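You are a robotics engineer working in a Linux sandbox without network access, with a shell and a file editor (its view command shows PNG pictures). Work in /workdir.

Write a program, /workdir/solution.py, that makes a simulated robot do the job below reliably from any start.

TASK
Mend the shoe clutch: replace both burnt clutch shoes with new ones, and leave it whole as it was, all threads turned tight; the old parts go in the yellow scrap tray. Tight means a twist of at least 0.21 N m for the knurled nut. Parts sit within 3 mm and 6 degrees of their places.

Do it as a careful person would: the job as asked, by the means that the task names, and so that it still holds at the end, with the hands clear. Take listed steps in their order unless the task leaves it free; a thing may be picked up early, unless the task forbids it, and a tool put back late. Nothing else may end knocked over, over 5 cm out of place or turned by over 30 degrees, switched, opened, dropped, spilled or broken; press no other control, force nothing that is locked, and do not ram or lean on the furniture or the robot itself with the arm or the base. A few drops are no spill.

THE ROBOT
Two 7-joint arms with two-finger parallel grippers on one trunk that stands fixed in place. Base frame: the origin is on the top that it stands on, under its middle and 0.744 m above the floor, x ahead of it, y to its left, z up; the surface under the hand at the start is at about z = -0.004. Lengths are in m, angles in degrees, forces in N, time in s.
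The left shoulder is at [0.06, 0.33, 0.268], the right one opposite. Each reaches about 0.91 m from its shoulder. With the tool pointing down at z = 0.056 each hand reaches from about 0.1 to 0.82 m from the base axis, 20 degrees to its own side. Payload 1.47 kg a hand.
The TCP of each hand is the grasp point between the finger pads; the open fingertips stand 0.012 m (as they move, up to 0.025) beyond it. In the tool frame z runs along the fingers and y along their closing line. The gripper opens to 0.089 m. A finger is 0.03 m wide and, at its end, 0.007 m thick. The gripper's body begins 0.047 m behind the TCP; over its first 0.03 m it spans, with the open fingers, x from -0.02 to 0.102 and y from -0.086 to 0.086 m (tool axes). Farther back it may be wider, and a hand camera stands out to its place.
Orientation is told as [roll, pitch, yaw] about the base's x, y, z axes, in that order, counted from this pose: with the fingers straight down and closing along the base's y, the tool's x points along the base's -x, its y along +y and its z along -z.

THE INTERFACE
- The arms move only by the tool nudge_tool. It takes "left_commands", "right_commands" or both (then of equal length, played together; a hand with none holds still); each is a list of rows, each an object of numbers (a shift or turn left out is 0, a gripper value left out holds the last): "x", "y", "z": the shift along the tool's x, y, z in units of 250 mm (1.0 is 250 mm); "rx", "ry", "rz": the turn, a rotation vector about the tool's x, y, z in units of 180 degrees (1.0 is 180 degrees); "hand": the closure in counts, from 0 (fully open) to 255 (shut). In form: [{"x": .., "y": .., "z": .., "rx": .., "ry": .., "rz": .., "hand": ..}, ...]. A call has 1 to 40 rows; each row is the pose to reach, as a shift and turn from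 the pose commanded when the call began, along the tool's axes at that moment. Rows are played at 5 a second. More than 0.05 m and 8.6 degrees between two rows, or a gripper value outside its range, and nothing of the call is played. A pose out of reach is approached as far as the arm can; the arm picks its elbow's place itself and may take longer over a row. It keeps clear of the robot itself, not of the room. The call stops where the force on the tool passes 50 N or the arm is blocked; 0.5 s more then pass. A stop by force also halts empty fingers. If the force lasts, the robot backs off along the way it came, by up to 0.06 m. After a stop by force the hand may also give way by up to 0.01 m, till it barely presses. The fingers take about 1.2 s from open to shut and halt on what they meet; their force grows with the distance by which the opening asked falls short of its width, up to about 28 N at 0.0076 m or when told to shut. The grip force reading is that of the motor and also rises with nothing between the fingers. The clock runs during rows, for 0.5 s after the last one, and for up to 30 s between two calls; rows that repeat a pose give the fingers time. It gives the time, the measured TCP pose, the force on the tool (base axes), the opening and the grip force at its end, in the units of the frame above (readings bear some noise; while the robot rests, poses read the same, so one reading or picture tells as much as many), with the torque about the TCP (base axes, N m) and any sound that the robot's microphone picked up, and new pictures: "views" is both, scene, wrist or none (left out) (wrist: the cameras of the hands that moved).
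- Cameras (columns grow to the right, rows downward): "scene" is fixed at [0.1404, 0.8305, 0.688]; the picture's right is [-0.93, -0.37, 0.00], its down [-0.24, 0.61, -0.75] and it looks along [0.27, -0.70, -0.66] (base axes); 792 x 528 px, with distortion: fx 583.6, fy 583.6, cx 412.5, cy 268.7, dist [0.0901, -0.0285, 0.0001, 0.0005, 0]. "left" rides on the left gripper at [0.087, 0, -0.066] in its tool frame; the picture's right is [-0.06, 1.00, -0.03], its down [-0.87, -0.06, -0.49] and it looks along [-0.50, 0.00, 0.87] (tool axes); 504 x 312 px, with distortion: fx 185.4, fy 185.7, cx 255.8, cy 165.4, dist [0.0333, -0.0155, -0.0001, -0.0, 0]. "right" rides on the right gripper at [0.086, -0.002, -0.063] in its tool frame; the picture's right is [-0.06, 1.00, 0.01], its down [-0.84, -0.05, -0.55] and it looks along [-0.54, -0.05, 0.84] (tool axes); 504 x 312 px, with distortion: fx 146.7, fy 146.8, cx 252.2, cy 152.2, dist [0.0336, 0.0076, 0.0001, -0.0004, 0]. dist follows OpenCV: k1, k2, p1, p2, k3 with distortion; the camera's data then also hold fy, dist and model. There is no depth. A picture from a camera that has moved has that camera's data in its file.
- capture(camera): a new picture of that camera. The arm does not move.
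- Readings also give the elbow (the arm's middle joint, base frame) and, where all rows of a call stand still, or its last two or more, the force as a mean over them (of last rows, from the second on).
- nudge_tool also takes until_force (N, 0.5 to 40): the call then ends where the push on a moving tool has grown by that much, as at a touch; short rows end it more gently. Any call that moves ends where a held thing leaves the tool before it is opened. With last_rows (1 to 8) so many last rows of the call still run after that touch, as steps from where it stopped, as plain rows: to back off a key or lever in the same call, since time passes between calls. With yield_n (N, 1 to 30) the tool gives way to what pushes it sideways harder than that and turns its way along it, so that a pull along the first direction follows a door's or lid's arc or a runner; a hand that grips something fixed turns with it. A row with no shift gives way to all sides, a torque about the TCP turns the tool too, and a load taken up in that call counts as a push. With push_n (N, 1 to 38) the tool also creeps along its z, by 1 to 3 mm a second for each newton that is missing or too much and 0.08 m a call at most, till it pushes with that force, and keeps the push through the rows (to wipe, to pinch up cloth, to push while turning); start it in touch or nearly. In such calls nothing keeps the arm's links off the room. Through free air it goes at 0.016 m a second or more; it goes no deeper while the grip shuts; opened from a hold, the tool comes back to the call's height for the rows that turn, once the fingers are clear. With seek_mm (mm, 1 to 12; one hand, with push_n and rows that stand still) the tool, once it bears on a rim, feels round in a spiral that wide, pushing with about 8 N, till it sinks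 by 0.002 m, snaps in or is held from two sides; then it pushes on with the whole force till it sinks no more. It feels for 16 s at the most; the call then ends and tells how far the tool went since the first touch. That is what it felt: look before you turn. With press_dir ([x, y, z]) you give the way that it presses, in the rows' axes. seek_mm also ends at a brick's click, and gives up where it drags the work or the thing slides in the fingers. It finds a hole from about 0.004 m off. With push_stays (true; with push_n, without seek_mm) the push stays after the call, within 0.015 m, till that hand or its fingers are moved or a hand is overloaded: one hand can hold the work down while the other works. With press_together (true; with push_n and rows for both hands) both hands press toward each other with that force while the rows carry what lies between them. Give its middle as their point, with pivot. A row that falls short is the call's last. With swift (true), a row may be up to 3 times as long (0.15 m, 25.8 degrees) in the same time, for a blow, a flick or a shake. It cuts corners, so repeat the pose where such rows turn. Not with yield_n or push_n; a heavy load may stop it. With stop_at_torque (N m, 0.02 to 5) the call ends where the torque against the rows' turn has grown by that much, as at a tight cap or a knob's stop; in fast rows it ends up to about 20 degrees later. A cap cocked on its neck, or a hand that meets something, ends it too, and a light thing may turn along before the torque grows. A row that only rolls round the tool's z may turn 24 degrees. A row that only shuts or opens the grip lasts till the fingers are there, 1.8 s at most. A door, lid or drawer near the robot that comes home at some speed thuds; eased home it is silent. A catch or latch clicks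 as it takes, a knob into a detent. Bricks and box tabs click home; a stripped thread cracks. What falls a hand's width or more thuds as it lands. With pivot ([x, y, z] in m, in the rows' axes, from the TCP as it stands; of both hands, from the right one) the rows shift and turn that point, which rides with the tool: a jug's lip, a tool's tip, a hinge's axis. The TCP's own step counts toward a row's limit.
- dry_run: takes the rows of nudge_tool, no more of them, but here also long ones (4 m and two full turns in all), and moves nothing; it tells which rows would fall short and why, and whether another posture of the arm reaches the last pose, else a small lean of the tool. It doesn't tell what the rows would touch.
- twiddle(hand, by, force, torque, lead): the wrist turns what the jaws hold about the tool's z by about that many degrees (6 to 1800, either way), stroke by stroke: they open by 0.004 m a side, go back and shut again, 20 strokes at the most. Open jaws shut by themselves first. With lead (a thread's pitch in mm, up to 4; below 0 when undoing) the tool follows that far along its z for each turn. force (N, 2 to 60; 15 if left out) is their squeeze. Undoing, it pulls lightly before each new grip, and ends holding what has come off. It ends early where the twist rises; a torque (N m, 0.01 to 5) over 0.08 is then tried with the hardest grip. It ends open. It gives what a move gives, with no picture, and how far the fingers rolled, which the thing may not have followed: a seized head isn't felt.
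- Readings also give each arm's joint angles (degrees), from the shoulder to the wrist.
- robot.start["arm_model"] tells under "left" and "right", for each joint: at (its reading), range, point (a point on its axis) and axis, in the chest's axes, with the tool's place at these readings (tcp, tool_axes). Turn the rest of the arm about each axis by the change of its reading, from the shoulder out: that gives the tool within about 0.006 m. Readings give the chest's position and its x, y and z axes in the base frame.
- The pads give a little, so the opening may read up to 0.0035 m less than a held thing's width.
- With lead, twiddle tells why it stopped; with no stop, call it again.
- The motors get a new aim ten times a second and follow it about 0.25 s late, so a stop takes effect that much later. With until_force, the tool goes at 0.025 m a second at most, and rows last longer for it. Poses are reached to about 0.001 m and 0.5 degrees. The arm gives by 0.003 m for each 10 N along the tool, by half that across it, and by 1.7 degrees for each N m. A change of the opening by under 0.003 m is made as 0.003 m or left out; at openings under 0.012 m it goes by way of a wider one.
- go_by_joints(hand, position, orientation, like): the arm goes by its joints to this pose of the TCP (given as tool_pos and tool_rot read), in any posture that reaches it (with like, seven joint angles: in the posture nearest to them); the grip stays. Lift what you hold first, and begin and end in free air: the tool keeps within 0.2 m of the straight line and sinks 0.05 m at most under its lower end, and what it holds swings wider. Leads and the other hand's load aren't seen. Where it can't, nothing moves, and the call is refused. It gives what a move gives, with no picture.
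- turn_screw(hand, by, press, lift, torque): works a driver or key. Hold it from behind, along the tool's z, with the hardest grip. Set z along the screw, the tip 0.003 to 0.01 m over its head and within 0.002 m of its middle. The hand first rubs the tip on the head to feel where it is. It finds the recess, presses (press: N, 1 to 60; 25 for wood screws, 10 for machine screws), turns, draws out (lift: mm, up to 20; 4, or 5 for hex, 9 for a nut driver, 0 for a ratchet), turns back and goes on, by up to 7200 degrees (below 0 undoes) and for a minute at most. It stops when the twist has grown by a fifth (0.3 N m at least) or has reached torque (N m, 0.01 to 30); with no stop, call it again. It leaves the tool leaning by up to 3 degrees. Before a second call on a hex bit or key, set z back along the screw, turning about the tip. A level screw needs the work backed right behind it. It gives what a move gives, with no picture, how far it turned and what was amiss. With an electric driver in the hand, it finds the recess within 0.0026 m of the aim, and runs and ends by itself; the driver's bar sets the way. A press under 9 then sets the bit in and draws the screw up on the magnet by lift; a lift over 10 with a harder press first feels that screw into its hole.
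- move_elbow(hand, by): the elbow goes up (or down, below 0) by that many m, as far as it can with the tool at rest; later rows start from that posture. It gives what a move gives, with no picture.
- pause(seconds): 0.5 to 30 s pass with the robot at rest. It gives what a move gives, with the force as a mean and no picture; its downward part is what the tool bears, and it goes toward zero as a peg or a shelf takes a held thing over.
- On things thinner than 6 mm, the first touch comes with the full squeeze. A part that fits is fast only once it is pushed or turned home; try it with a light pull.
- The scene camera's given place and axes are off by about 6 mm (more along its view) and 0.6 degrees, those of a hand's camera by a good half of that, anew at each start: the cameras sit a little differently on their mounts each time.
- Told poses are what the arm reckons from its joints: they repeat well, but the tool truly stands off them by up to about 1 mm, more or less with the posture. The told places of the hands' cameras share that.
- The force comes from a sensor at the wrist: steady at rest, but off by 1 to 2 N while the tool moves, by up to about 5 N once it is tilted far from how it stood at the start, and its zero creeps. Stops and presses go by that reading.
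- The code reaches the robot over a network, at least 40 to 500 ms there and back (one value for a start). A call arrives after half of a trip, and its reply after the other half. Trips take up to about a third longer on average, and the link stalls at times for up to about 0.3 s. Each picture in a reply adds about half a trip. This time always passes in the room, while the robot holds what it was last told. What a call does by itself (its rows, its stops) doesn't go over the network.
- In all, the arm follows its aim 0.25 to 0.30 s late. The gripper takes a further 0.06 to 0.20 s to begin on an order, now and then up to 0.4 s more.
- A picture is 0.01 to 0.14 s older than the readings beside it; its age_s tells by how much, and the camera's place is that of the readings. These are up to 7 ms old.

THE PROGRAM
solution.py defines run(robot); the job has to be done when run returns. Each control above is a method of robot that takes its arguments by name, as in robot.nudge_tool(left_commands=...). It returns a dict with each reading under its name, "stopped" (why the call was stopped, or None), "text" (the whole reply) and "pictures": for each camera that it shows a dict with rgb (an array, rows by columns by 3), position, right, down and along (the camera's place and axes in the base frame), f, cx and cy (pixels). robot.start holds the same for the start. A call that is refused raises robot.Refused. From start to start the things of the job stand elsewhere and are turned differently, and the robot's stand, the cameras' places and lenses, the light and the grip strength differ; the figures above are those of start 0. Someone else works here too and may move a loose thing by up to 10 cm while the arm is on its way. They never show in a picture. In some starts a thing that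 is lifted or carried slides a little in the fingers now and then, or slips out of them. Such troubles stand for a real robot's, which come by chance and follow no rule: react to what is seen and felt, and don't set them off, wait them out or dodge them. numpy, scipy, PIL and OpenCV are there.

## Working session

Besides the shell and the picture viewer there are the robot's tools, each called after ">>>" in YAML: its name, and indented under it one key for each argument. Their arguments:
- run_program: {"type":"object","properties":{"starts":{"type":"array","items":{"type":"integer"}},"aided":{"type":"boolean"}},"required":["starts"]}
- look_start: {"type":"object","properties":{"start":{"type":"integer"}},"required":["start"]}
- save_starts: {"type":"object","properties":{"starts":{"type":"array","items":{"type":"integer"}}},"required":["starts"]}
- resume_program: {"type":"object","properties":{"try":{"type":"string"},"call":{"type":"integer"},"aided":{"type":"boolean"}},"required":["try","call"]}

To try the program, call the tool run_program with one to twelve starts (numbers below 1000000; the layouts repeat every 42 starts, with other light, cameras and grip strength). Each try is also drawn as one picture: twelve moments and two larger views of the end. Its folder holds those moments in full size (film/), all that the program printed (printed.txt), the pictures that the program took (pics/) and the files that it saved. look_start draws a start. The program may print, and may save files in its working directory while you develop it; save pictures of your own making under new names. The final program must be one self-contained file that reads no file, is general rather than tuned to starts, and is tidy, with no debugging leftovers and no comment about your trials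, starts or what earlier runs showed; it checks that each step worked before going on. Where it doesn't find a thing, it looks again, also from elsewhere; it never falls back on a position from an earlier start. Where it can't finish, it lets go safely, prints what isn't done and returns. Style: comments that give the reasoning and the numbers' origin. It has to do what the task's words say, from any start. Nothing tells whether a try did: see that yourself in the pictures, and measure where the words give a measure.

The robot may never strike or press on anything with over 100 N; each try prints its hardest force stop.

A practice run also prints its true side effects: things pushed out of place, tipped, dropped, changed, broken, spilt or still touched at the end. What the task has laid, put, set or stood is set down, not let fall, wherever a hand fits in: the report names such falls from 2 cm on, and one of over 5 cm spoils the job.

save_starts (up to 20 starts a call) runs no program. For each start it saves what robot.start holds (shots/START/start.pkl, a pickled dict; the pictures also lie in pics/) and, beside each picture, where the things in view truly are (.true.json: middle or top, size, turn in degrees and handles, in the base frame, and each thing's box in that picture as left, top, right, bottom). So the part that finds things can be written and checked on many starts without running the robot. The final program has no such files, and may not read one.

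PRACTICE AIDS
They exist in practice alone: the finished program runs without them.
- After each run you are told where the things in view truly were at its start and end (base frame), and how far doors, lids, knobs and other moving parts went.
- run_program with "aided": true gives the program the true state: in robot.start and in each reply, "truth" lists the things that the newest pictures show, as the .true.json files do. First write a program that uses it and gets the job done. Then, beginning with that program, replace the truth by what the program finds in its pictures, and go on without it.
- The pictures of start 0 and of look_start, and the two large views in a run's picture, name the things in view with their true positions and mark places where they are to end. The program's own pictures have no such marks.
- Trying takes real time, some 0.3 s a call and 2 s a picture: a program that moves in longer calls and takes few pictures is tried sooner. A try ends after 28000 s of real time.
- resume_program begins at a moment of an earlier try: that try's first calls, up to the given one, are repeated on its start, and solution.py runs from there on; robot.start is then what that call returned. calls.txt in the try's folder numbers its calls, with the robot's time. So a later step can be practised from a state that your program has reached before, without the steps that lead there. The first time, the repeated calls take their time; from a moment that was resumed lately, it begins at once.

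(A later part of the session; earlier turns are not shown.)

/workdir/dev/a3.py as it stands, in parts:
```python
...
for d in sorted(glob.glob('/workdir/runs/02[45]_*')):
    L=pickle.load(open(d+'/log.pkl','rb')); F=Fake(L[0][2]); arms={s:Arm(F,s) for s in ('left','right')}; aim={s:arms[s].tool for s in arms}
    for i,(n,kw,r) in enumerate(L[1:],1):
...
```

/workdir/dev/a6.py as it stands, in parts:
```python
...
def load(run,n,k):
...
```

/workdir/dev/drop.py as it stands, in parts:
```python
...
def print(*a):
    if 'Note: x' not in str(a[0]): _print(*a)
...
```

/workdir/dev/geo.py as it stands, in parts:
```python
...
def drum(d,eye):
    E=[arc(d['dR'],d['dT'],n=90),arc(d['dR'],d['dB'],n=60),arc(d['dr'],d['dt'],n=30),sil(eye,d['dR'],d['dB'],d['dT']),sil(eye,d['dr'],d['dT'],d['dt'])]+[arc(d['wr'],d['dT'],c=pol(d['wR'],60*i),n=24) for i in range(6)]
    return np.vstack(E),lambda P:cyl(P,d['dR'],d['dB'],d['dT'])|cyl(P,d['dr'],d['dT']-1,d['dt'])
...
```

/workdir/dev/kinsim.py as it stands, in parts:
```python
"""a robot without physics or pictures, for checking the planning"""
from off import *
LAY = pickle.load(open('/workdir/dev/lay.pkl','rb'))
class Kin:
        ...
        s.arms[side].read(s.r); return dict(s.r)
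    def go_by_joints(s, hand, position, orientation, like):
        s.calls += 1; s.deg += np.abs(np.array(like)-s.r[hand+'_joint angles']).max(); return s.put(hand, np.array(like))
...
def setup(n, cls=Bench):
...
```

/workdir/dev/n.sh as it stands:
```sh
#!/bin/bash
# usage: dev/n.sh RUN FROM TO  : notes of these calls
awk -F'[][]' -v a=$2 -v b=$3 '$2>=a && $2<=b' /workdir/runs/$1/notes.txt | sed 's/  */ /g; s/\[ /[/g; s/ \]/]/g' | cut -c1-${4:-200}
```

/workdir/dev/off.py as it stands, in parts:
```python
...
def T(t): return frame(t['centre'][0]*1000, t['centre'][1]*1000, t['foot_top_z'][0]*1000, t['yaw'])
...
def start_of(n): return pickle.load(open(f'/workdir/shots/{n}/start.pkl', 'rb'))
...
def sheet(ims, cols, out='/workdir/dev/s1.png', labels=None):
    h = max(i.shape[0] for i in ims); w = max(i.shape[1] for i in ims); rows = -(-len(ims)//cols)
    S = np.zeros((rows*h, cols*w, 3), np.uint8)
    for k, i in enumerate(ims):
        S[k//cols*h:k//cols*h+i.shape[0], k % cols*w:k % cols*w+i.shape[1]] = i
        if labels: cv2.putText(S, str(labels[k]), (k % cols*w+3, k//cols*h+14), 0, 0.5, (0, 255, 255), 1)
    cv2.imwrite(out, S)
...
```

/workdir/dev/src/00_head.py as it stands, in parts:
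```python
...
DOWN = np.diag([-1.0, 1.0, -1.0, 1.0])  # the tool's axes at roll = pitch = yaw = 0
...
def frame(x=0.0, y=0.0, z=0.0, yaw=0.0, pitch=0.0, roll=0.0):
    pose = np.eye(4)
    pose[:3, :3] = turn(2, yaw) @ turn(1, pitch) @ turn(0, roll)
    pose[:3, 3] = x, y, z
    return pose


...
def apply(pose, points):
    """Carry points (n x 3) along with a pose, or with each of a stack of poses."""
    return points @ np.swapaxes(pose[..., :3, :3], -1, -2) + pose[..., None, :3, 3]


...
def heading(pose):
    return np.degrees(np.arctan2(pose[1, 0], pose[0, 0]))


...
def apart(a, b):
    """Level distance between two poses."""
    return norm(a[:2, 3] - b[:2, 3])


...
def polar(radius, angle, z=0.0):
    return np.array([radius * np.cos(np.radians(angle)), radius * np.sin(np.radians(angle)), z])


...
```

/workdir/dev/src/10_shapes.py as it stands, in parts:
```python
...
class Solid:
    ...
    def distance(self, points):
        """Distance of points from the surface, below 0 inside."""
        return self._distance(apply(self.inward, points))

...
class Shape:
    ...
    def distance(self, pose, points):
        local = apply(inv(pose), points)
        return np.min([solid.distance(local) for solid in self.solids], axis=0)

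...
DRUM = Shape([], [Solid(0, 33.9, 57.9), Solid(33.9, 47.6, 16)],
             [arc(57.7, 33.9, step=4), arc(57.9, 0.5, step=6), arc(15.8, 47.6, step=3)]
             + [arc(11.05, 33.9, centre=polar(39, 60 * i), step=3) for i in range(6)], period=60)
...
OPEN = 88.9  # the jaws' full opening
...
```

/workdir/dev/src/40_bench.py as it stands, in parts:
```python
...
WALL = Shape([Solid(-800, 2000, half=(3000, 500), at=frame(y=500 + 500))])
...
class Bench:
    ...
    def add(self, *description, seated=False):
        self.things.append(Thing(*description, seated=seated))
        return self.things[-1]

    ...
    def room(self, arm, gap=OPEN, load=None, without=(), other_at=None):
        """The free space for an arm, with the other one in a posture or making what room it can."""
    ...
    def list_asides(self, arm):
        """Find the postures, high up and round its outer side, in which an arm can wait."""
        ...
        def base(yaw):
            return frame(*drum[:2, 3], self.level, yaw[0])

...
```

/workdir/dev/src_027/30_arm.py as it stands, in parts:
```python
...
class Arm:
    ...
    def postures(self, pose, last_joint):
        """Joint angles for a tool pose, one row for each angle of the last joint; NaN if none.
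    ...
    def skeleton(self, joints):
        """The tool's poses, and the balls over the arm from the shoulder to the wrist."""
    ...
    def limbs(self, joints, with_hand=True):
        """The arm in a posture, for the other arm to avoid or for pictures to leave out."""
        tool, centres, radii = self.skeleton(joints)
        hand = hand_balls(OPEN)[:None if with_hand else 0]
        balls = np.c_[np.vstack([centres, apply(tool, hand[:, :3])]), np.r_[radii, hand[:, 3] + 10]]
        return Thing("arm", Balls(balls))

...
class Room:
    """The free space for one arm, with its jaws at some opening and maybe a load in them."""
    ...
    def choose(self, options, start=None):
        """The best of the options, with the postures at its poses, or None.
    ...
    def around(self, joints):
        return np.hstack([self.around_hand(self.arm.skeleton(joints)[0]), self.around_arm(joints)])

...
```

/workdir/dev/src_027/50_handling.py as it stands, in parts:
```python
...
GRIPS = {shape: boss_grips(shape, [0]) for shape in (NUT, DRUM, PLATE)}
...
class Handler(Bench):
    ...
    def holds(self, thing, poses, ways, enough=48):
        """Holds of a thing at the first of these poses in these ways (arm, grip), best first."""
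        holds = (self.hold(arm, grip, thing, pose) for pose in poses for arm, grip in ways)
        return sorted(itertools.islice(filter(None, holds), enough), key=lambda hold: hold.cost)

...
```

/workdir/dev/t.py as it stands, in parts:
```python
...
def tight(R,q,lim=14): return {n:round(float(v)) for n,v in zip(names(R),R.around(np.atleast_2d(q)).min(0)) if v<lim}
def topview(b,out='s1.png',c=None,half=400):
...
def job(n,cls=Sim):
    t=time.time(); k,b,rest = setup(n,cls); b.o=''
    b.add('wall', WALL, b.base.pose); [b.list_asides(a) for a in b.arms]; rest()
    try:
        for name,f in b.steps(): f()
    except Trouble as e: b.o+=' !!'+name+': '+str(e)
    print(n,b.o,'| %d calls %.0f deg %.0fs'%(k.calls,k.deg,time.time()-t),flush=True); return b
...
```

```bash
cd /workdir && dev/n.sh 027_start32 311 326 | grep -v "track [dnt][rua]" | cut -c1-210; echo; dev/n.sh 027_start32 276 289 | grep -v "track [dnt][rua]"| cut -c1-210; grep -h "in hand" runs/02[4-7]*/notes.txt | awk '{for(i=1;i<=NF;i++) if($i=="ev" && $(i+1)<0.55) print}' | cut -c1-200 | head -40
```

```text
[311] t=774.1 FOUND 3 new shoe True 1 z -0 tilt 0 cpu 25 | true-est [0.23 -0.06 0.48] yaw 0.2 tilt 0
[311] t=774.1 REACH new shoe right cost 175.47 [140.77 261.06 -4.48]
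[312] t=780.5 play right 3 [0. 0. 0. 0. 0. 0.] 45 {} -> z 399.90 gap 45.40 F [0.2 0.9 -0.8] T -0.00 j7 0.90 
[317] t=799.1 track new shoe True [-0.49 -0.05 -0. -0.69] ev 0.83 | true-est [0.07 -0.53 0.48] yaw 0.9 tilt 0
[317] t=799.1 track burnt shoe True [0.53 -0.29 0. 0.3] ev 0.85 | true-est [-1.83 -1.04 0.43] yaw -0.2 tilt 180
[318] t=800.7 play right 2 [0.01 -0.32 -0. 0.21 0. 0.65] None {} -> z 88.50 gap 45.40 F [-0.1 0. -0.7] T 0.00 j7 74.70 
[319] t=804.7 play right 16 [19.21 -0. 59.11 0. 0. -0.] None {'until_force': 5} -> z 25.80 gap 45.40 F [0.1 0.5 -0.5] T 0.01 j7 72.20 
[320] t=806.4 play right 3 [0. 0. 0. 0. 0. 0.] 23 {} -> z 26.30 gap 33.10 F [-0.1 -0.2 0.2] T 0.01 j7 72.20 
[320] t=806.4 reached True new shoe right cost 175.47 [140.93 261.5 -4.48]
[321] t=809.8 play right 13 [-18.96 0.4 -59.14 0. -0.2 0.] None {'until_force': 12} -> z 89.30 gap 29.50 F [0.3 -0.2 -2.4] T -0.01 j7 75.10 
[323] t=815.2 in hand new shoe [0. 0. 0. -0. -0. -0.] ev -0.00 gap 29.20 | true-est [-5.1 11.14 -46.31] yaw -9.0 tilt 51
[323] t=815.2 track side plate True [0.22 -0.15 0. 0.51] ev 0.88 | true-est [-0.46 0.21 -0.3] yaw -0.4 tilt 0
[324] t=816.9 play right 2 [-0. -0. -0. 0. 0. 0.] None {} -> z 89.20 gap 29.20 F [0.4 1.2 -2.] T -0.01 j7 -3.50 
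[324] t=816.9 BROUGHT [126.02 -103.49 -3.66] -20.00 tilt 0.00
[325] t=819.2 play right 19 [20.18 -0. 62.12 0. -0. 0.] None {'until_force': 5} -> z 63.00 gap 29.20 F [0.2 1.4 -2.4] T -0.00 j7 -3.60 STOP
[325] t=819.2 lower new shoe False [0.58 -0.6 35.77 0.06 -0.28 -0.01] | true-est [-5.3 10.24 -45.11] yaw -10.0 tilt 49
[326] t=821.2 play right 6 [-7.89 0.13 -24.3 -0. 0. -0.] None {'until_force': 20} -> z 88.70 gap 29.20 F [0.3 1.2 -2.2] T -0.00 j7 -3.70 

[277] t=677.0 track new shoe True [0. 0.53 -0.03 0.] ev 0.51 | true-est [-1.82 0.29 -4.35] yaw 0.2 tilt 90
[277] t=677.0 track new shoe True [-0.25 0.27 -0. 0.04] ev 0.67 | true-est [-1.75 1.01 0.62] yaw -0.4 tilt 0
[278] t=678.5 play left 2 [-0.03 -0.86 0.02 -0.39 0. -0.74] None {} -> z 67.40 gap 86.40 F [0.1 0.3 -1.] T -0.01 j7 -37.50 
[279] t=681.6 play left 12 [20.34 -0. 38.26 0. 0. 0.] None {'until_force': 5} -> z 23.90 gap 86.40 F [0.1 0.2 -0.8] T -0.00 j7 -34.40 
[280] t=683.9 play left 3 [0. 0. 0. 0. 0. 0.] 72 {} -> z 24.10 gap 78.50 F [0. 0.1 -0.7] T -0.00 j7 -34.40 
[280] t=683.9 reached True new shoe left cost 39.01 [139.37 -100.16 14.34]
[281] t=686.5 play left 9 [-20.33 -0.38 -38.26 0.15 0. 0.1] None {'until_force': 12} -> z 67.40 gap 78.50 F [0.1 0.2 -2.8] T -0.00 j7 -37.30 
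[284] t=694.9 in hand new shoe [0.2 0.2 1.11 -0.42 -1.42 5.54] ev 0.60 gap 77.80 | true-est [-0.91 0.81 0.16] yaw -7.2 tilt 7
[284] t=694.9 track burnt shoe True [-0.09 -1.69 0. -3.77] ev 0.73 | true-est [-46.7 -17.34 0.43] yaw 2.3 tilt 180
[284] t=694.9 track burnt shoe True [-0.2 1. 0. -0.1] ev 0.80 | true-est [-0.86 -1.18 0.43] yaw 0.2 tilt 180
[285] t=696.9 play left 3 [-0.25 -0.17 -1.1 0.42 1.42 -5.54] None {} -> z 80.80 gap 77.80 F [-0.4 -0.5 -2.3] T 0.01 j7 -152.80 
[286] t=696.9 in hand new shoe [-0.57 0.13 0.2 -0.26 0.34 0.48] ev 0.57 gap 77.80 | true-est [-0.55 0.97 -5.56] yaw -6.5 tilt 12
[286] t=696.9 track burnt shoe True [-2.39 1.15 0. -1.68] ev 0.83 | true-est [-44.08 -17.75 0.43] yaw 4.0 tilt 180
[286] t=696.9 track burnt shoe True [0.34 -0.16 0. 0.05] ev 0.83 | true-est [-1.23 -1.14 0.43] yaw 0.1 tilt 180
[287] t=698.8 play left 2 [0.57 -0.13 -0.2 0.26 -0.34 -0.48] None {} -> z 81.20 gap 77.80 F [-0.5 -0.4 -2.3] T 0.02 j7 -152.80 
[287] t=698.8 BROUGHT [331.17 357.72 -3.66] -140.00 tilt 0.00
[288] t=702.7 play left 19 [-57.92 -5.73 29.62 0. 0. -0.] None {'until_force': 5} -> z 24.10 gap 77.80 F [-0.3 -0.3 -2.4] T 0.01 j7 -152.80 STOP
[288] t=702.7 lower new shoe True [-0.33 -0.01 4.43 0.09 0.11 0.02] | true-est [-0.39 1.06 -4.77] yaw -7.0 tilt 11
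[289] t=704.2 play left 3 [0. 0. 0. 0. 0. 0.] 86 {} -> z 24.50 gap 86.80 F [-0.2 -0.2 -0.7] T 0.02 j7 -152.80 
[227] t=507.8 in hand nut [ 0.27 -0.22  0.02  0.26  0.9  -0.07] ev 0.52 gap 29.70 | true-est [-0.46  0.1   0.03] yaw -0.4 h 14
[260] t=540.3 in hand nut [-0.14  0.04 -0.14 -0.02  1.85  0.01] ev 0.54 gap 29.50 | true-est [-0.03 -0.85  0.16] yaw 0.0 tilt 0
[246] t=507.9 in hand nut [-0.71 -0.12 -1.13  0.12  0.64 -0.02] ev 0.49 gap 29.60 | true-est [ 0.5  -0.25  0.09] yaw 0.3 tilt 0
[281] t=569.1 in hand nut [-0.31 -0.44  0.77  0.37  2.19 -0.26] ev 0.48 gap 29.60 | true-est [-0.55  0.11 -0.43] yaw 0.2 tilt 1
[283] t=570.3 in hand nut [ 0.19  0.17  0.35 -0.13  1.76  0.17] ev 0.50 gap 29.30 | true-est [ 0.39 -1.15 -0.58] yaw 0.1 tilt 1
[285] t=571.6 in hand nut [-0.09  0.31 -0.39 -0.26  0.06  0.56] ev 0.50 gap 29.30 | true-est [ 0.02 -1.22 -1.67] yaw -0.1 tilt 3
[94] t=236.7 in hand nut [0. 0. 0. 0. 0. 0.] ev 0.38 gap 29.10 | true-est [-0.04  0.3  -0.48] yaw -0.2 tilt 0
[92] t=226.7 in hand nut [-0.51  0.14 -0.75 -0.19  2.18  0.13] ev 0.46 gap 29.90 | true-est [-0.77 -0.82 -0.75] yaw 0.1 tilt 0
[94] t=228.4 in hand nut [ 0.26 -0.08  0.73  0.    0.91  0.05] ev 0.46 gap 29.90 | true-est [-0.78 -0.52 -1.11] yaw -0.0 tilt 2
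[93] t=217.7 in hand nut [-0.27  0.17  0.02 -0.1   1.68  0.05] ev 0.54 gap 30.00 | true-est [ 0.41  0.56 -0.37] yaw 0.1 tilt 0
[165] t=401.8 in hand burnt shoe [ 1.21  0.33  4.6  -0.06  7.98 -2.69] ev 0.44 gap 77.70 | true-est [-211.81 -171.08  -22.09] yaw -13.9 tilt 0
[91] t=203.0 in hand nut [ 0.11  0.03  0.05 -0.04  0.83  0.01] ev 0.49 gap 29.60 | true-est [ 0.29 -0.04 -0.34] yaw 0.0 tilt 1
[240] t=541.4 in hand burnt shoe [0. 0. 0. 0. 0. 0.] ev 0.10 gap 77.30 | true-est [ 111.14 -133.68  -61.73] yaw 0.4 tilt 0
[302] t=771.7 in hand burnt shoe [ 0.48  0.12  2.51  0.19  0.37 -6.51] ev 0.52 gap 76.40 | true-est [1.76 2.   3.96] yaw 4.8 tilt 0
[304] t=773.5 in hand burnt shoe [-0.52 -0.12  0.03  0.19 -0.74 -0.67] ev 0.50 gap 76.40 | true-est [ 0.69  2.38 -2.35] yaw 4.4 tilt 6
[425] t=1110.7 in hand new shoe [ 0. -0.  0. -0.  0. -0.] ev 0.39 gap 77.20 | true-est [ -13.   -128.07  -44.26] yaw -11.4 tilt 0
[323] t=815.2 in hand new shoe [ 0.  0.  0. -0. -0. -0.] ev -0.00 gap 29.20 | true-est [ -5.1   11.14 -46.31] yaw -9.0 tilt 51
[338] t=852.0 in hand new shoe [ 0.  0.  0. -0. -0. -0.] ev 0.13 gap 29.20 | true-est [ -4.8   10.43 -44.03] yaw -9.0 tilt 49
[353] t=898.8 in hand new shoe [ 0.  0.  0. -0. -0. -0.] ev 0.13 gap 28.80 | true-est [ -5.36  11.94 -48.37] yaw -9.8 tilt 53
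[368] t=930.7 in hand new shoe [ 0.  0.  0. -0. -0. -0.] ev 0.07 gap 28.80 | true-est [  6.38  10.62 -46.37] yaw -10.3 tilt 50
[382] t=961.3 in hand new shoe [ 0.  0.  0. -0. -0. -0.] ev 0.04 gap 28.80 | true-est [-14.48   1.6  -49.44] yaw -8.7 tilt 56
[397] t=994.3 in hand new shoe [ 0.  0.  0. -0. -0. -0.] ev 0.03 gap 28.40 | true-est [-16.48   2.13 -51.79] yaw -8.0 tilt 60
[408] t=1016.6 in hand new shoe [ 0.  0.  0. -0. -0. -0.] ev -0.02 gap 28.40 | true-est [ 18.7    9.31 -55.91] yaw -9.0 tilt 60
[188] t=442.9 in hand burnt shoe [ 0.  0.  0.  0. -0.  0.] ev 0.04 gap 77.10 | true-est [-222.03   77.61  -61.69] yaw 11.9 tilt 0
```

```bash
cat /tmp/bash_jobs.1000/ce573b493b77/stdout
```

```text
0 nR47N-175 >p dR4>p sR47>p bL172>T bL112>T nL46>C nR70>C sR45>C dR4>C nR59>C nR50N175  | 40 calls 2680 deg 5s
1 nR65N-175 >p dR2>p sR48>p bL155>T bL101>T nL50>C nL49>C sL45>C dR7>C nR54>C nR53N175  | 43 calls 2966 deg 11s
2 nR48N-175 >p dR3>p sR49>p bL163>T bL125>T nR45>C nR131nR91>p nR49>C sR44>C dR4>C nR65>C nR38N175  | 55 calls 3389 deg 26s
3 nR65N-175 >p dR3>p sR49>p bL193>T bL129>T nR46>C nR81>C sR45>C dR4>C nR54>C nR47N175  | 67 calls 4477 deg 15s
4 nR41N-175 >p dR4dR7>p sR51>p bL206>T bL311>T nR48>C nR75>p nL271>C sR46>C dR2>p dR8>p dR14>p  !!put back the drum: no hand has room to move the drum | 81 calls 6071 deg 115s
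5 nR47N-175 >p dR4>p sR48>p bL156>T bL105>T nR60>C nL50>C sL48>C dR5>C nR54>C nR50N175  | 50 calls 3131 deg 18s
6 nR47N-175 >p dR3>p sR50sR51>p bL160>T bL156>T nR53>C nR51>C sR49>C dR3>C nR53>C nR50N175  | 69 calls 4565 deg 34s
7 nR64N-175 >p dR3>p sR47>p bL169>T bL99>T nR50>C nL51>C sR49>C dR4>C nR57>C nR44N175  | 56 calls 3719 deg 28s
8 nR64N-175 >p dR4>p sR49>p bL164>T bL102>T nR213>C nR349nR393>p nR53>C sR44>C dR3>C nR55>C nR50N175  | 71 calls 4493 deg 37s
9 nR47N-175 >p dR3>p sR47>p bL149>T bL140>T nR46>C nR80>C sR45>C dR6>C nR57>C nR55N175  | 41 calls 2861 deg 5s
10 nR63N-175 >p dR5>p sR46>p bL192>T bL139>T nR49>C nL47>C sR46>C dR7>C nR67>C nR61N175  | 68 calls 4355 deg 45s
11 nR47N-175 >p dR4>p sR47>p bL150>T bL99>T nR48>C nL112>C sR47>C dR4>C nR60>C nR58N175  | 53 calls 3238 deg 19s
12 nR44N-175 >p dR3>p sR46sR50>p bL175>T bL251>T nR47>C nR64>C sR43>C dR2>C nR55>C nR77N175  | 72 calls 4691 deg 17s
13 nR66N-175 >p dR3>p sR51>p bR150>T bR105>T nR44>C nL111>p nL50>C sR47>C dR4>C nR54>C nR49N175  | 51 calls 3559 deg 24s
14 nR64N-175 >p dR5>p sR49>p bL149>T bL120>T nR53>C nR71>C sR43>C dR4dR11>C nR55>C nR47N175  | 53 calls 3503 deg 41s
15 nR64N-175 >p dR2>p sR47>p bL150>T bL108>T nR57>C nR56>C sR44>C dR3>C nR52>C nR51N175  | 56 calls 3603 deg 43s
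16 nR48N-175 >p dR3>p sR47>p bL150>T bL112>T nL56>C nR49>C sR46>C dR4>C nR60>C nR57N175  | 55 calls 3497 deg 17s
17 nR43N-175 >p dR4dR6>p sR47>p bL191>T bL235>T nR47>C nR104>p nR53>C sR44>C dR8>C nR54>C nR64N175  | 74 calls 4434 deg 62s
18 nR64N-175 >p dR2>p sR47>p bL149>T bL153>T nR51>C nL52>C sR46>C dR3>C nR54>C nR55N175  | 68 calls 4781 deg 51s
19 nR65N-175 >p dR4>p sR47>p bL149>T bL102>T nR55>C nR49>C sR46>C dR5>C nR56>C nR44N175  | 48 calls 2787 deg 6s
20 nR65N-175 >p dR3>p sR49>p bL150>T bL101>T nR92>C nR46>C sR43>C dR3>C nR55>C nR53N175  | 53 calls 3004 deg 10s
21 nR48N-175 >p dR5>p sR49>p bL149>T bL105>T nR54>C nR47>C sR45sR46>C dR4>C nR53>C nR49N175  | 46 calls 3314 deg 50s
22 nR64N-175 >p dR3>p sR47>p bL150>T bL104>T nL109>p nL40>C nR55>C sR46>C dR5>C nR53>C nR41N175  | 66 calls 3858 deg 23s
23 nR47N-175 >p dR5>p sR50>p bL259>T bL201>T nL232>C nR113>C sR47>C dR9>C nR60>C nR66N175  | 59 calls 3668 deg 16s
24 nR65N-175 >p dR3>p sR48>p bL149>T bL104>T nL82>p nL48>C nR47>C sR45>C dR4>C nR53>C nR43N175  | 62 calls 4087 deg 39s
25 nR48N-175 >p dR4>p sR48>p bL160>T bL98>T nR122>p nR48>C nL45>C sR48>C dR4>C nR53>C nR50N175  | 63 calls 3546 deg 34s
26 nR44N-175 >p dR5>p sR50>p bL159>T bL157>T nR95>C nR79>p nR49>C sR46>C dR7>C nR54>C nR43N175  | 50 calls 2868 deg 12s
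26 nR44N-175 >p dR5>p sR50>p bL159>T bL157>T nR95>C nR79>p nR49>C sR46>C dR7>C nR54>C nR43N175  | 50 calls 2868 deg 12s
27 nR52N-175 >p dR2dR6>p sR47>p bL227>T bL224>T nR45>C nR56>C sR47>C dR4>C nR53>C nR54N175  | 89 calls 4850 deg 74s
28 nR64N-175 >p dR4>p sR50>p bL158>T bL98>T nR46>C nR139nL274>C sR47>C dR5>C nR56>C nR47N175  | 60 calls 3427 deg 11s
29 nR63N-175 >p dR2>p sR47>p bL151>T bL98>T nR56>C nL49>C sL46>C dL3>C nR56>C nR49N175  | 43 calls 2933 deg 6s
30 nR47N-175 >p dR4>p sR49>p bL150>T bL101>T nR160>C nL141nR151>p nR48>C sR45>C dR4>C nR53>C nR50N175  | 52 calls 3171 deg 61s
31 nR43N-175 >p dR2dR6>p sR45>p bL189>T bL252>T nR43>C nR62>C sR45sR51>C dR5>C nR53>C nR61N175  | 83 calls 5260 deg 122s
32 nR64N-175 >p dR4>p sR48>p bL151>T bL130>T nR143>C sR43>C dR5>C nR62>C nR57N175  | 55 calls 3390 deg 15s
33 nR48N-175 >p dR21>p sR71>p bL250>T bL295>T nR56>C nL313>C sR50>C dR4>p dR10>p dR12>p dR10>C nR55>C nR84N175  | 92 calls 6794 deg 165s
34 nR64N-175 >p dR3>p sR47>p bL155>T bL124>T nR103>C nR83>C sR45>C dR4>C nR53>C nR47N175  | 52 calls 3476 deg 15s
35 nR45N-175 >p dR3dR6>p sR45>p bL238>T bL222>T nL100>C nR78>C sR46>C dR5>C nR58>C nR61N175  | 65 calls 3367 deg 24s
36 nR48N-175 >p dR3>p sR50>p bL148>T bL153>T nR44>C nL63>C sR46>C dR3>C nR59>C nR58N175  | 65 calls 4227 deg 22s
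37 nR44N-175 >p dR3dR6>p sR48sR51>p bL195>T bL228>T nR46>C nR50>C sR44>p sR50>C dR10>C nR54>C nR52N175  | 88 calls 5115 deg 66s
38 nR66N-175 >p dR3>p sR46>p bL148>T bL101>T nR45>C nL44>C sL44>C dR6>C nR54>C nR59N175  | 48 calls 3318 deg 15s
39 nR65N-175 >p dR3>p sR47>p bL162>T bL101>T nR127>p nL49>C nL45>C sR48>C dR6>C nR55>C nR48N175  | 62 calls 3871 deg 19s
40 nR48N-175 >p dR2>p sR47>p bL150>T bL128>T nR46>C nR203>C sR45>C dR2>C nR53>C nR49N175  | 62 calls 4080 deg 21s
41 nR64N-175 >p dR2>p sR48>p bL150>T bL127>T nL53>C nR54>C sR44>C dR3>C nR58>C nR57N175  | 63 calls 4259 deg 41s
```

```bash
cd /workdir/dev && cat > a10.py <<'E'
from t import *
class D(Sim):
    def travel(s,arm,postures,turns=2):
        t0=time.time(); j0=arm.joints; r=super().travel(arm,postures,turns)
        if not r or time.time()-t0>3:
            other=s.other(arm); needed=[arm.limbs(j) for j in postures]
            def air(j):
                b=other.limbs(j).shape; return min((l.distance(b.centres)-b.radii).min() for l in needed)
            print('  '*(2-turns),s.o[-12:],arm.side,turns,r,'%.0fs'%(time.time()-t0),'from',j0.round(),'to',postures[0].round(),'air now %.0f'%air(other.joints),'asides',[(int(a[0]),int(air(a))) for a in other.asides][::2] if turns==2 else '')
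        return r
for n in sys.argv[1:]: b=job(int(n),D)
E
OMP_NUM_THREADS=1 python3 a10.py 4 2>&1 | cut -c1-330 | head -70
```

```text
  right 2 True 4s from [ 30. -10.  -0.  99.   0.  91.   0.] to [ 77.  12.  -1. 121.   3.  32.  -6.] air now 46 asides [(45, -12), (30, 46), (15, 34), (0, 20), (-14, 11), (-30, 3), (-44, 1), (-59, -7), (-75, -9), (-89, -1), (-104, 13), (-120, 10), (-135, 14)]
     nR41N-175  right 0 False 0s from [ 75.  31.   1.  90.  -1.  59. 146.] to [ 30. -10.  -0.  99.   0.  91.   0.] air now -16 asides 
     nR41N-175  right 0 False 0s from [ 75.  31.   1.  90.  -1.  59. 146.] to [ 45. -29.  -0. 115.   0.  93.   0.] air now -19 asides 
     nR41N-175  right 0 False 5s from [ 75.  31.   1.  90.  -1.  59. 146.] to [ 30. -29.  -0. 115.   0.  93.   0.] air now 23 asides 
     nR41N-175  right 0 False 4s from [ 75.  31.   1.  90.  -1.  59. 146.] to [ 15. -29.  -0. 115.   0.  93.   0.] air now 103 asides 
     nR41N-175  right 0 False 5s from [ 75.  31.   1.  90.  -1.  59. 146.] to [ 15. -10.  -0.  99.   0.  91.   0.] air now 65 asides 
     nR41N-175  right 0 False 0s from [ 75.  31.   1.  90.  -1.  59. 146.] to [ 45. -10.  -0.  99.   0.  91.   0.] air now -58 asides 
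     nR41N-175  right 0 False 4s from [ 75.  31.   1.  90.  -1.  59. 146.] to [ -0. -29.  -0. 115.   0.  93.   0.] air now 171 asides 
     nR41N-175  right 0 False 4s from [ 75.  31.   1.  90.  -1.  59. 146.] to [ -0. -10.  -0.  99.   0.  91.   0.] air now 175 asides 
   nR41N-175  left 1 True 22s from [ 45. -10.  -0.  99.  -0.  91.   0.] to [ 15. -10.  -0.  99.  -0.  91.   0.] air now 39 asides 
 nR41N-175  right 2 True 22s from [ 75.  31.   1.  90.  -1.  59. 146.] to [ 66.  20.   1. 116.  -0.  44. 118.] air now 111 asides [(45, -47), (30, -18), (15, 31), (0, 100), (-14, 99), (-30, 88), (-44, 83), (-59, 82), (-75, 75), (-89, 76), (-104, 84), (-120, 81), (-135, 74)]
 N-175 >p dR4 right 2 False 3s from [ 66.  20.   1. 116.  -0.  44. 118.] to [ 75.  29.   2.  88.  -1.  64. 140.] air now 56 asides [(45, -12), (30, 18), (15, 28), (0, 11), (-14, -3), (-30, -17), (-44, -29), (-59, -34), (-75, -39), (-89, -39), (-104, -37), (-120, -30), (-135, -50)]
 75 >p dR4dR7 right 2 True 6s from [ 15. -29.  -0. 115.   0.  93.   0.] to [75. 29.  2. 88. -1. 64. 50.] air now 52 asides [(45, -12), (30, 18), (15, 32), (0, 13), (-14, -5), (-30, -20), (-44, -28), (-59, -35), (-75, -34), (-89, -39), (-104, -37), (-120, -30), (-135, -50)]
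     75 >p dR4dR7 right 0 False 0s from [75. 29.  2. 88. -1. 64. 50.] to [ 45. -10.  -0.  99.   0.  91.   0.] air now -16 asides 
 >p dR4dR7>p  right 2 False 3s from [ 53.  23.   0. 105.  -0.  52.  68.] to [ 78.  13.   1. 119.  -9.  34.  26.] air now 46 asides [(45, -2), (30, 30), (15, 15), (0, -1), (-14, -15), (-30, -22), (-44, -20), (-59, -13), (-75, -10), (-89, -4), (-104, -16), (-120, -18), (-135, -8)]
 R4dR7>p sR51 right 2 True 4s from [ 15. -29.  -0. 115.   0.  93.   0.] to [75. 30.  1. 90. -1. 59. 20.] air now 58 asides [(45, -8), (30, 20), (15, 40), (0, 21), (-14, 1), (-30, -16), (-44, -30), (-59, -37), (-75, -34), (-89, -39), (-104, -38), (-120, -26), (-135, -42)]
     R4dR7>p sR51 right 0 False 3s from [75. 30.  1. 90. -1. 59. 20.] to [ 30. -10.  -0.  99.   0.  91.   0.] air now 65 asides 
   R4dR7>p sR51 left 1 True 3s from [ 30. -10.   0.  99.  -0.  91.   0.] to [ 15. -10.  -0.  99.  -0.  91.   0.] air now 155 asides 
 R4dR7>p sR51 right 2 True 3s from [75. 30.  1. 90. -1. 59. 20.] to [ 62.   8.   0. 133.  -0.  39.  38.] air now 139 asides [(45, -39), (30, 13), (15, 85), (0, 159), (-14, 149), (-30, 142), (-44, 142), (-59, 135), (-75, 133), (-89, 140), (-104, 137), (-120, 128), (-135, 128)]
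 R7>p sR51>p  right 2 False 3s from [ 62.   8.   0. 133.  -0.  39.  38.] to [ 78.  13.   1. 119.  -9.  34.  26.] air now 46 asides [(45, -2), (30, 30), (15, 15), (0, -1), (-14, -15), (-30, -22), (-44, -20), (-59, -13), (-75, -10), (-89, -4), (-104, -16), (-120, -18), (-135, -8)]
      nR48>C nR75 right 0 False 0s from [ 72.  27.   2.  97.  -1.  56. 122.] to [ 45. -10.  -0.  99.   0.  91.   0.] air now -16 asides 
  nR48>C nR75 right 2 False 6s from [ 64.  43.   1.  78.  -1.  59. 142.] to [ 80.   9.   3. 132.  -1.  39. 154.] air now 76 asides [(45, 56), (30, 57), (15, 42), (0, 32), (-14, 29), (-30, 26), (-44, 21), (-59, 24), (-75, 36), (-89, 31), (-104, 27), (-120, 33), (-135, 47)]
  nR48>C nR75 right 2 True 5s from [ -0. -10.  -0.  99.   0.  91.   0.] to [ 74.  -8.  -3. 152.  -1.  36. -78.] air now 76 asides [(45, 36), (30, 107), (15, 148), (0, 142), (-14, 142), (-30, 149), (-44, 146), (-59, 146), (-75, 154), (-89, 146), (-104, 140), (-120, 142), (-135, 152)]
     C sR46>C dR2 right 0 False 0s from [75. 30.  1. 90. -1. 59. 20.] to [ 45. -10.  -0.  99.   0.  91.   0.] air now -16 asides 
     C sR46>C dR2 right 0 False 3s from [75. 30.  1. 90. -1. 59. 20.] to [ 30. -10.  -0.  99.   0.  91.   0.] air now 65 asides 
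 C sR46>C dR2 right 2 False 5s from [ 53.  23.   0. 105.  -0.  52.  38.] to [75. 29.  2. 88. -1. 64. 20.] air now 56 asides [(45, -12), (30, 18), (15, 33), (0, 17), (-14, 0), (-30, -18), (-44, -34), (-59, -43), (-75, -41), (-89, -39), (-104, -37), (-120, -30), (-135, -50)]
 >C dR2>p dR8 right 2 False 5s from [63. 37. -1. 83.  1. 60. 22.] to [78. 29. -2. 88.  1. 64. 94.] air now 58 asides [(45, -11), (30, 20), (15, 29), (0, 10), (-14, -9), (-30, -28), (-44, -43), (-59, -49), (-75, -42), (-89, -39), (-104, -37), (-120, -30), (-135, -50)]
 p dR8>p dR14 right 2 False 6s from [ 59.  15.  -2. 116.   1.  48. 132.] to [  75.   29.    2.   88.   -1.   64. -130.] air now 38 asides [(45, -12), (30, 18), (15, 0), (0, -16), (-14, -29), (-30, -33), (-44, -31), (-59, -35), (-75, -34), (-89, -39), (-104, -37), (-120, -30), (-135, -50)]
4 nR41N-175 >p dR4dR7>p sR51>p bL206>T bL311>T nR48>C nR75>p nL271>C sR46>C dR2>p dR8>p dR14>p  !!put back the drum: no hand has room to move the drum | 81 calls 6071 deg 96s
```

```bash
cd /workdir/dev && cat > a11.py <<'E'
from t import *
class Stop(Exception): pass
class D(Sim):
    def travel(s,arm,postures,turns=2):
        r=super().travel(arm,postures,turns)
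        if not r and turns==2:
            other=s.other(arm); R=s.room(arm,arm.gap,arm.held and (arm.held.shape,arm.in_hand),other_at=other.joints)
            print(s.o[-10:],arm.joints.round(),postures[0].round(),other.joints.round())
            for a in np.linspace(0,1,9): q=arm.joints+a*(postures[0]-arm.joints); T_=arm.skeleton(q)[0]; print('  ',a,T_[:3,3].round(),round(heading(T_)),tight(R,q))
            s.n=getattr(s,'n',0)+1
            if s.n==2: j=arm.joints; arm.joints=postures[0]; topview(s); arm.joints=j
        return r
b=job(4,D)
E
OMP_NUM_THREADS=1 python3 a11.py 2>&1 | cut -c1-170 | head -62
```

```text
175 >p dR4 [ 15. -29.  -0. 115.   0.  93.   0.] [ 75.  29.   2.  88.  -1.  64. 140.] [ 45. -10.  -0.  99.  -0.  91.   0.]
   0.0 [ 369. -247.  400.] 15 {}
   0.125 [ 393. -191.  388.] 5 {}
   0.25 [ 407. -127.  370.] -5 {'arm': 5}
   0.375 [408. -58. 348.] -14 {'arm': -57}
   0.5 [395.  14. 321.] -24 {'arm': -65, 'A.arm': -40}
   0.625 [367.  84. 290.] -34 {'arm': -56, 'A.arm': -77}
   0.75 [325. 150. 254.] -43 {'arm': 7, 'A.arm': -72}
   0.875 [269. 209. 214.] -53 {'A.arm': -10}
   1.0 [201. 257. 171.] -63 {}
 dR4dR7>p  [ 15. -29.  -0. 115.   0.  93.   0.] [ 78.  13.   1. 119.  -9.  34.  26.] [ 45. -10.  -0.  99.  -0.  91.   0.]
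   0.0 [ 369. -247.  400.] 15 {}
   0.125 [ 394. -193.  376.] 20 {}
   0.25 [ 407. -132.  349.] 25 {}
   0.375 [405. -66. 320.] 30 {'arm': -35}
   0.5 [388.   1. 289.] 36 {'arm': -66, 'A.arm': -1}
   0.625 [356.  66. 255.] 42 {'arm': -62, 'A.arm': -30}
   0.75 [309. 126. 221.] 48 {'arm': -13, 'A.arm': -43}
   0.875 [248. 176. 185.] 54 {}
   1.0 [176. 214. 148.] 60 {}
>p sR51>p  [ 15. -29.  -0. 115.   0.  93.   0.] [ 78.  13.   1. 119.  -9.  34.  26.] [ 45. -10.  -0.  99.  -0.  91.   0.]
   0.0 [ 369. -247.  400.] 15 {}
   0.125 [ 394. -193.  376.] 20 {}
   0.25 [ 407. -132.  349.] 25 {}
   0.375 [405. -66. 320.] 30 {'arm': -35}
   0.5 [388.   1. 289.] 36 {'arm': -66, 'A.arm': -1}
   0.625 [356.  66. 255.] 42 {'arm': -62, 'A.arm': -30}
   0.75 [309. 126. 221.] 48 {'arm': -13, 'A.arm': -43}
   0.875 [248. 176. 185.] 54 {}
   1.0 [176. 214. 148.] 60 {}
R48>C nR75 [ -0. -10.  -0.  99.   0.  91.   0.] [ 80.   9.   3. 132.  -1.  39. 154.] [ 45. -10.  -0.  99.  -0.  91.   0.]
   0.0 [ 480. -330.  400.] 0 {}
   0.125 [ 492. -251.  361.] -9 {}
   0.25 [ 484. -169.  321.] -18 {}
   0.375 [456. -90. 281.] -26 {'arm': -16}
   0.5 [410. -19. 240.] -35 {'arm': -67, 'A.arm': -13}
   0.625 [349.  40. 200.] -44 {'arm': -58, 'A.arm': -68}
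   0.75 [276.  84. 161.] -53 {'arm': 4, 'A.arm': -32}
   0.875 [195. 109. 124.] -61 {}
   1.0 [111. 116.  88.] -70 {}
sR46>C dR2 [ 15. -29.  -0. 115.   0.  93.   0.] [75. 29.  2. 88. -1. 64. 20.] [ 45. -10.  -0.  99.  -0.  91.   0.]
   0.0 [ 369. -247.  400.] 15 {}
   0.125 [ 393. -191.  388.] 20 {}
   0.25 [ 407. -127.  370.] 25 {'arm': 8}
   0.375 [408. -58. 348.] 31 {'arm': -49}
   0.5 [395.  14. 321.] 36 {'arm': -65, 'A.arm': -40}
   0.625 [367.  84. 290.] 41 {'arm': -56, 'A.arm': -77}
   0.75 [325. 150. 254.] 47 {'arm': 7, 'A.arm': -72}
   0.875 [269. 209. 214.] 52 {'A.arm': -10}
   1.0 [201. 257. 171.] 57 {}
 dR2>p dR8 [ -0. -10.  -0.  99.   0.  91.   0.] [78. 29. -2. 88.  1. 64. 94.] [ 45. -10.  -0.  99.  -0.  91.   0.]
   0.0 [ 480. -330.  400.] 0 {}
   0.125 [ 503. -255.  379.] -2 {}
   0.25 [ 510. -174.  355.] -4 {}
   0.375 [501. -88. 329.] -7 {}
   0.5 [474.  -4. 301.] -9 {'arm': -21, 'A.arm': -18}
   0.625 [429.  77. 271.] -11 {'arm': -49, 'A.arm': -77}
   0.75 [367. 150. 239.] -14 {'arm': 4, 'A.arm': -76}
   0.875 [290. 211. 206.] -16 {'A.arm': -24}
   1.0 [201. 257. 171.] -18 {}
dR8>p dR14 [ 15. -29.  -0. 115.   0.  93.   0.] [  75.   29.    2.   88.   -1.   64. -130.] [ 45. -10.  -0.  99.  -0.  91.   0.]
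   0.0 [ 369. -247.  400.] 15 {}
```

View /workdir/dev/s1.png

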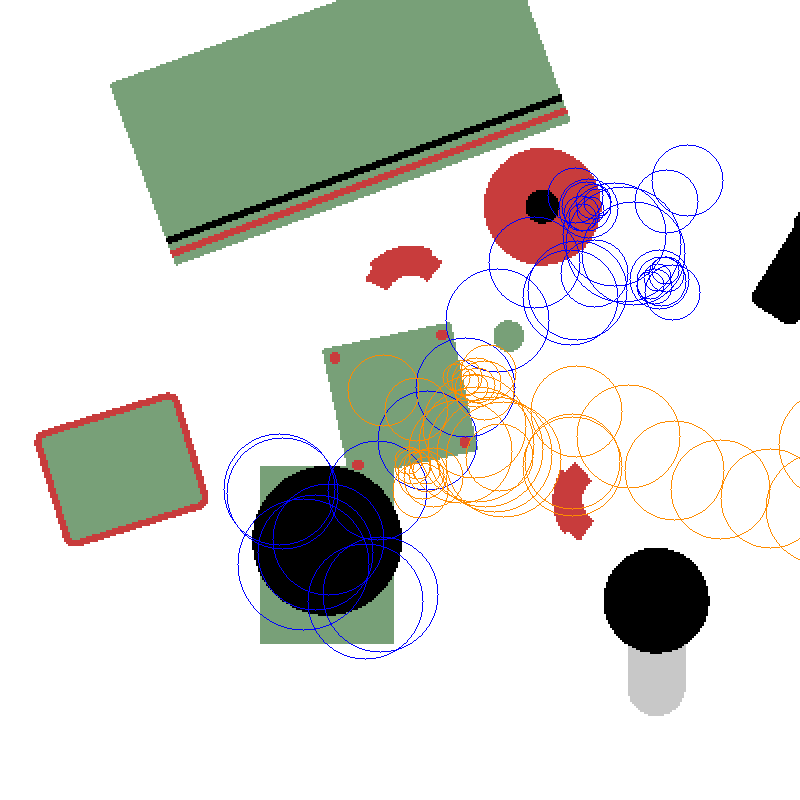

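```bash
cd /workdir/dev && cat > a12.py <<'E'
from t import *
for n in (4,33,31):
    k,b,rest=setup(n,Sim); b.o=''; b.add('wall',WALL,b.base.pose); [b.list_asides(a) for a in b.arms]; rest()
    L,R=b.arms; b.things.remove(b.nut); h=b.holds(b.drum,[b.drum.pose],[(R,g) for g in GRIPS[DRUM]])[0]
    print(n,'dist',apart(b.base.pose,L.column.pose),h.postures.round())
    room=Room(L,[*b.things,R.column,R.core],b.level,OPEN)
    for rad,z in ((320,400),(420,400),(420,260),(500,300),(500,400)):
        row=[]
        for ang in range(-45,166,15):
            x,y,_=L.shoulder+polar(rad,ang); c=room.choose([(0,[frame(x,y,z,ang+180)@DOWN])])
            if not c: row.append('  --'); continue
            Rm=Room(R,[L.limbs(c.postures[0])],b.level,44); a=Rm.around(h.postures).min(0); row.append('%4d'%min(a[2],a[5]))
        print(rad,z,''.join(row))
E
python3 a12.py
```

```text
4 dist 158.7765725792064 [[  75.   29.    2.   88.   -1.   64. -130.]
 [  76.   34.    1.   93.   -1.   53. -130.]]
320 400  -12  18  10  -6 -19 -23 -21 -25 -24 -29 -27 -20 -40 -50 -51
420 400   47  29  10  -6 -19 -23 -21 -25 -24 -14  -3  12  15  13  12
420 260    2  22  10  -6 -19 -23 -21 -25 -24 -15  -4  11  12  10   9
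500 300   33  29  10  -6 -19 -23 -21 -25 -24 -14   1  20  40  58  38
500 400   25  24  10  -6 -19 -23 -21 -25 -24 -14   1  20  40  58  51
33 dist 145.58859845468672 [[78. 32. -1. 83.  1. 65. 52.]
 [78. 37. -1. 88.  1. 55. 52.]]
320 400   -5  27  34  15  -4 -21 -33 -35 -38 -40 -43 -34 -44 -60 -63
420 400   55  52  34  15  -4 -21 -33 -35 -38 -31 -20  -5   5   2   1
420 260   14  27  34  15  -4 -21 -33 -35 -38 -31 -21  -6   2   0  -1
500 300   23  21  21  15  -4 -21 -33 -35 -38 -31 -16   2  21  40  20
500 400   15  13  13  12  -4 -21 -33 -35 -38 -31 -16   2  21  40  33
31 dist 174.012671952361 [[  75.   29.   -0.   88.    0.   63. -132.]
 [  75.   34.   -0.   93.    0.   53. -132.]]
320 400  -19   6  26   8  -5 -11  -8 -10 -10 -14 -13  -6 -24 -34 -36
420 400   47  44  26   8  -5 -11  -8 -10 -10  -1  10  25  31  29  28
420 260    2  20  26  --  -5 -11  -8 -10 -10  -1   8  24  28  26  25
500 300   41  44  26   8  -5 -11  -8 -10 -10  -1  14  32  52  71  50
500 400   37  40  26   8  -5 -11  -8 -10 -10  -1  14  32  52  71  64
```

```bash
cd /workdir/dev && cat > a13.py <<'E'
from kinsim import *
P=[]
for n in LAY:
    s=start_of(n); base=LAY[n][0]; P.append(np.r_[apply(inv(base),np.array([s['pictures']['scene']['position']])*1000)[0],apply(inv(base),np.array([[60,330,0.]]))[0,:2],heading(base)])
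P=np.array(P); print(np.percentile(P,[0,10,50,90,100],axis=0).round())
best=[]
for d in sorted(glob.glob('/workdir/runs/02[4-7]_*')):
    L=pickle.load(open(d+'/log.pkl','rb')); n=int(d.split('start')[1]); base=LAY[n][0]
    j=[r['left_joint angles'][0] for _,_,r in L if isinstance(r,dict) and 'left_joint angles' in r]; jr=[r['right_joint angles'][0] for _,_,r in L if isinstance(r,dict) and 'left_joint angles' in r]
    print(n,int(min(j)),int(min(jr)),end=' | ')
    for f in glob.glob(d+'/pics/*_left.json'):
        c=json.load(open(f)); best.append(((base[:3,:3].T@np.array(c['along']))@[-.8,-.6,.5]+(base[:3,:3].T@np.array(c['down']))@[.8,.6,0]*.5,f,n))
best.sort(reverse=True); seen=[];ims=[]
for s,f,n in best:
    if n not in seen and len(ims)<6: seen.append(n); ims.append(cv2.imread(f.replace('.json','.png')))
sheet(ims,3,labels=seen)
E
python3 a13.py
```

```text
[[-1394.  -915.   388.  -283.  -315.  -146.]
 [ -934.  -592.   606.  -213.  -275.  -139.]
 [  350.  -375.   828.  -101.  -201.   -92.]
 [  703.  -147.  1065.    47.  -137.   -79.]
 [ 1101.   -24.  1448.  1382.  -123.    99.]]
0 -43 14 | 2 -129 28 | 3 -52 28 | 5 -130 25 | 6 -130 0 | 7 -85 14 | 10 -52 39 | 11 -54 0 | 12 -129 0 | 13 -68 0 | 14 -130 1 | 15 -85 1 | 16 -130 28 | 17 -129 30 | 18 -131 0 | 19 -93 29 | 4 -130 43 | 9 -130 14 | 1 -52 14 | 14 -59 14 | 18 -43 1 | 20 -55 29 | 21 -57 0 | 28 -54 14 | 29 -43 30 | 3 -130 28 | 34 -60 14 | 36 -46 2 | 5 -54 25 | 7 -53 10 | 1 -59 14 | 14 -59 1 | 24 -72 0 | 25 -85 0 | 26 -53 15 | 27 -125 14 | 3 -71 28 | 31 -131 14 | 32 -50 -114 | 35 -130 14 | 37 -129 14 | 7 -53 -10 | 
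```

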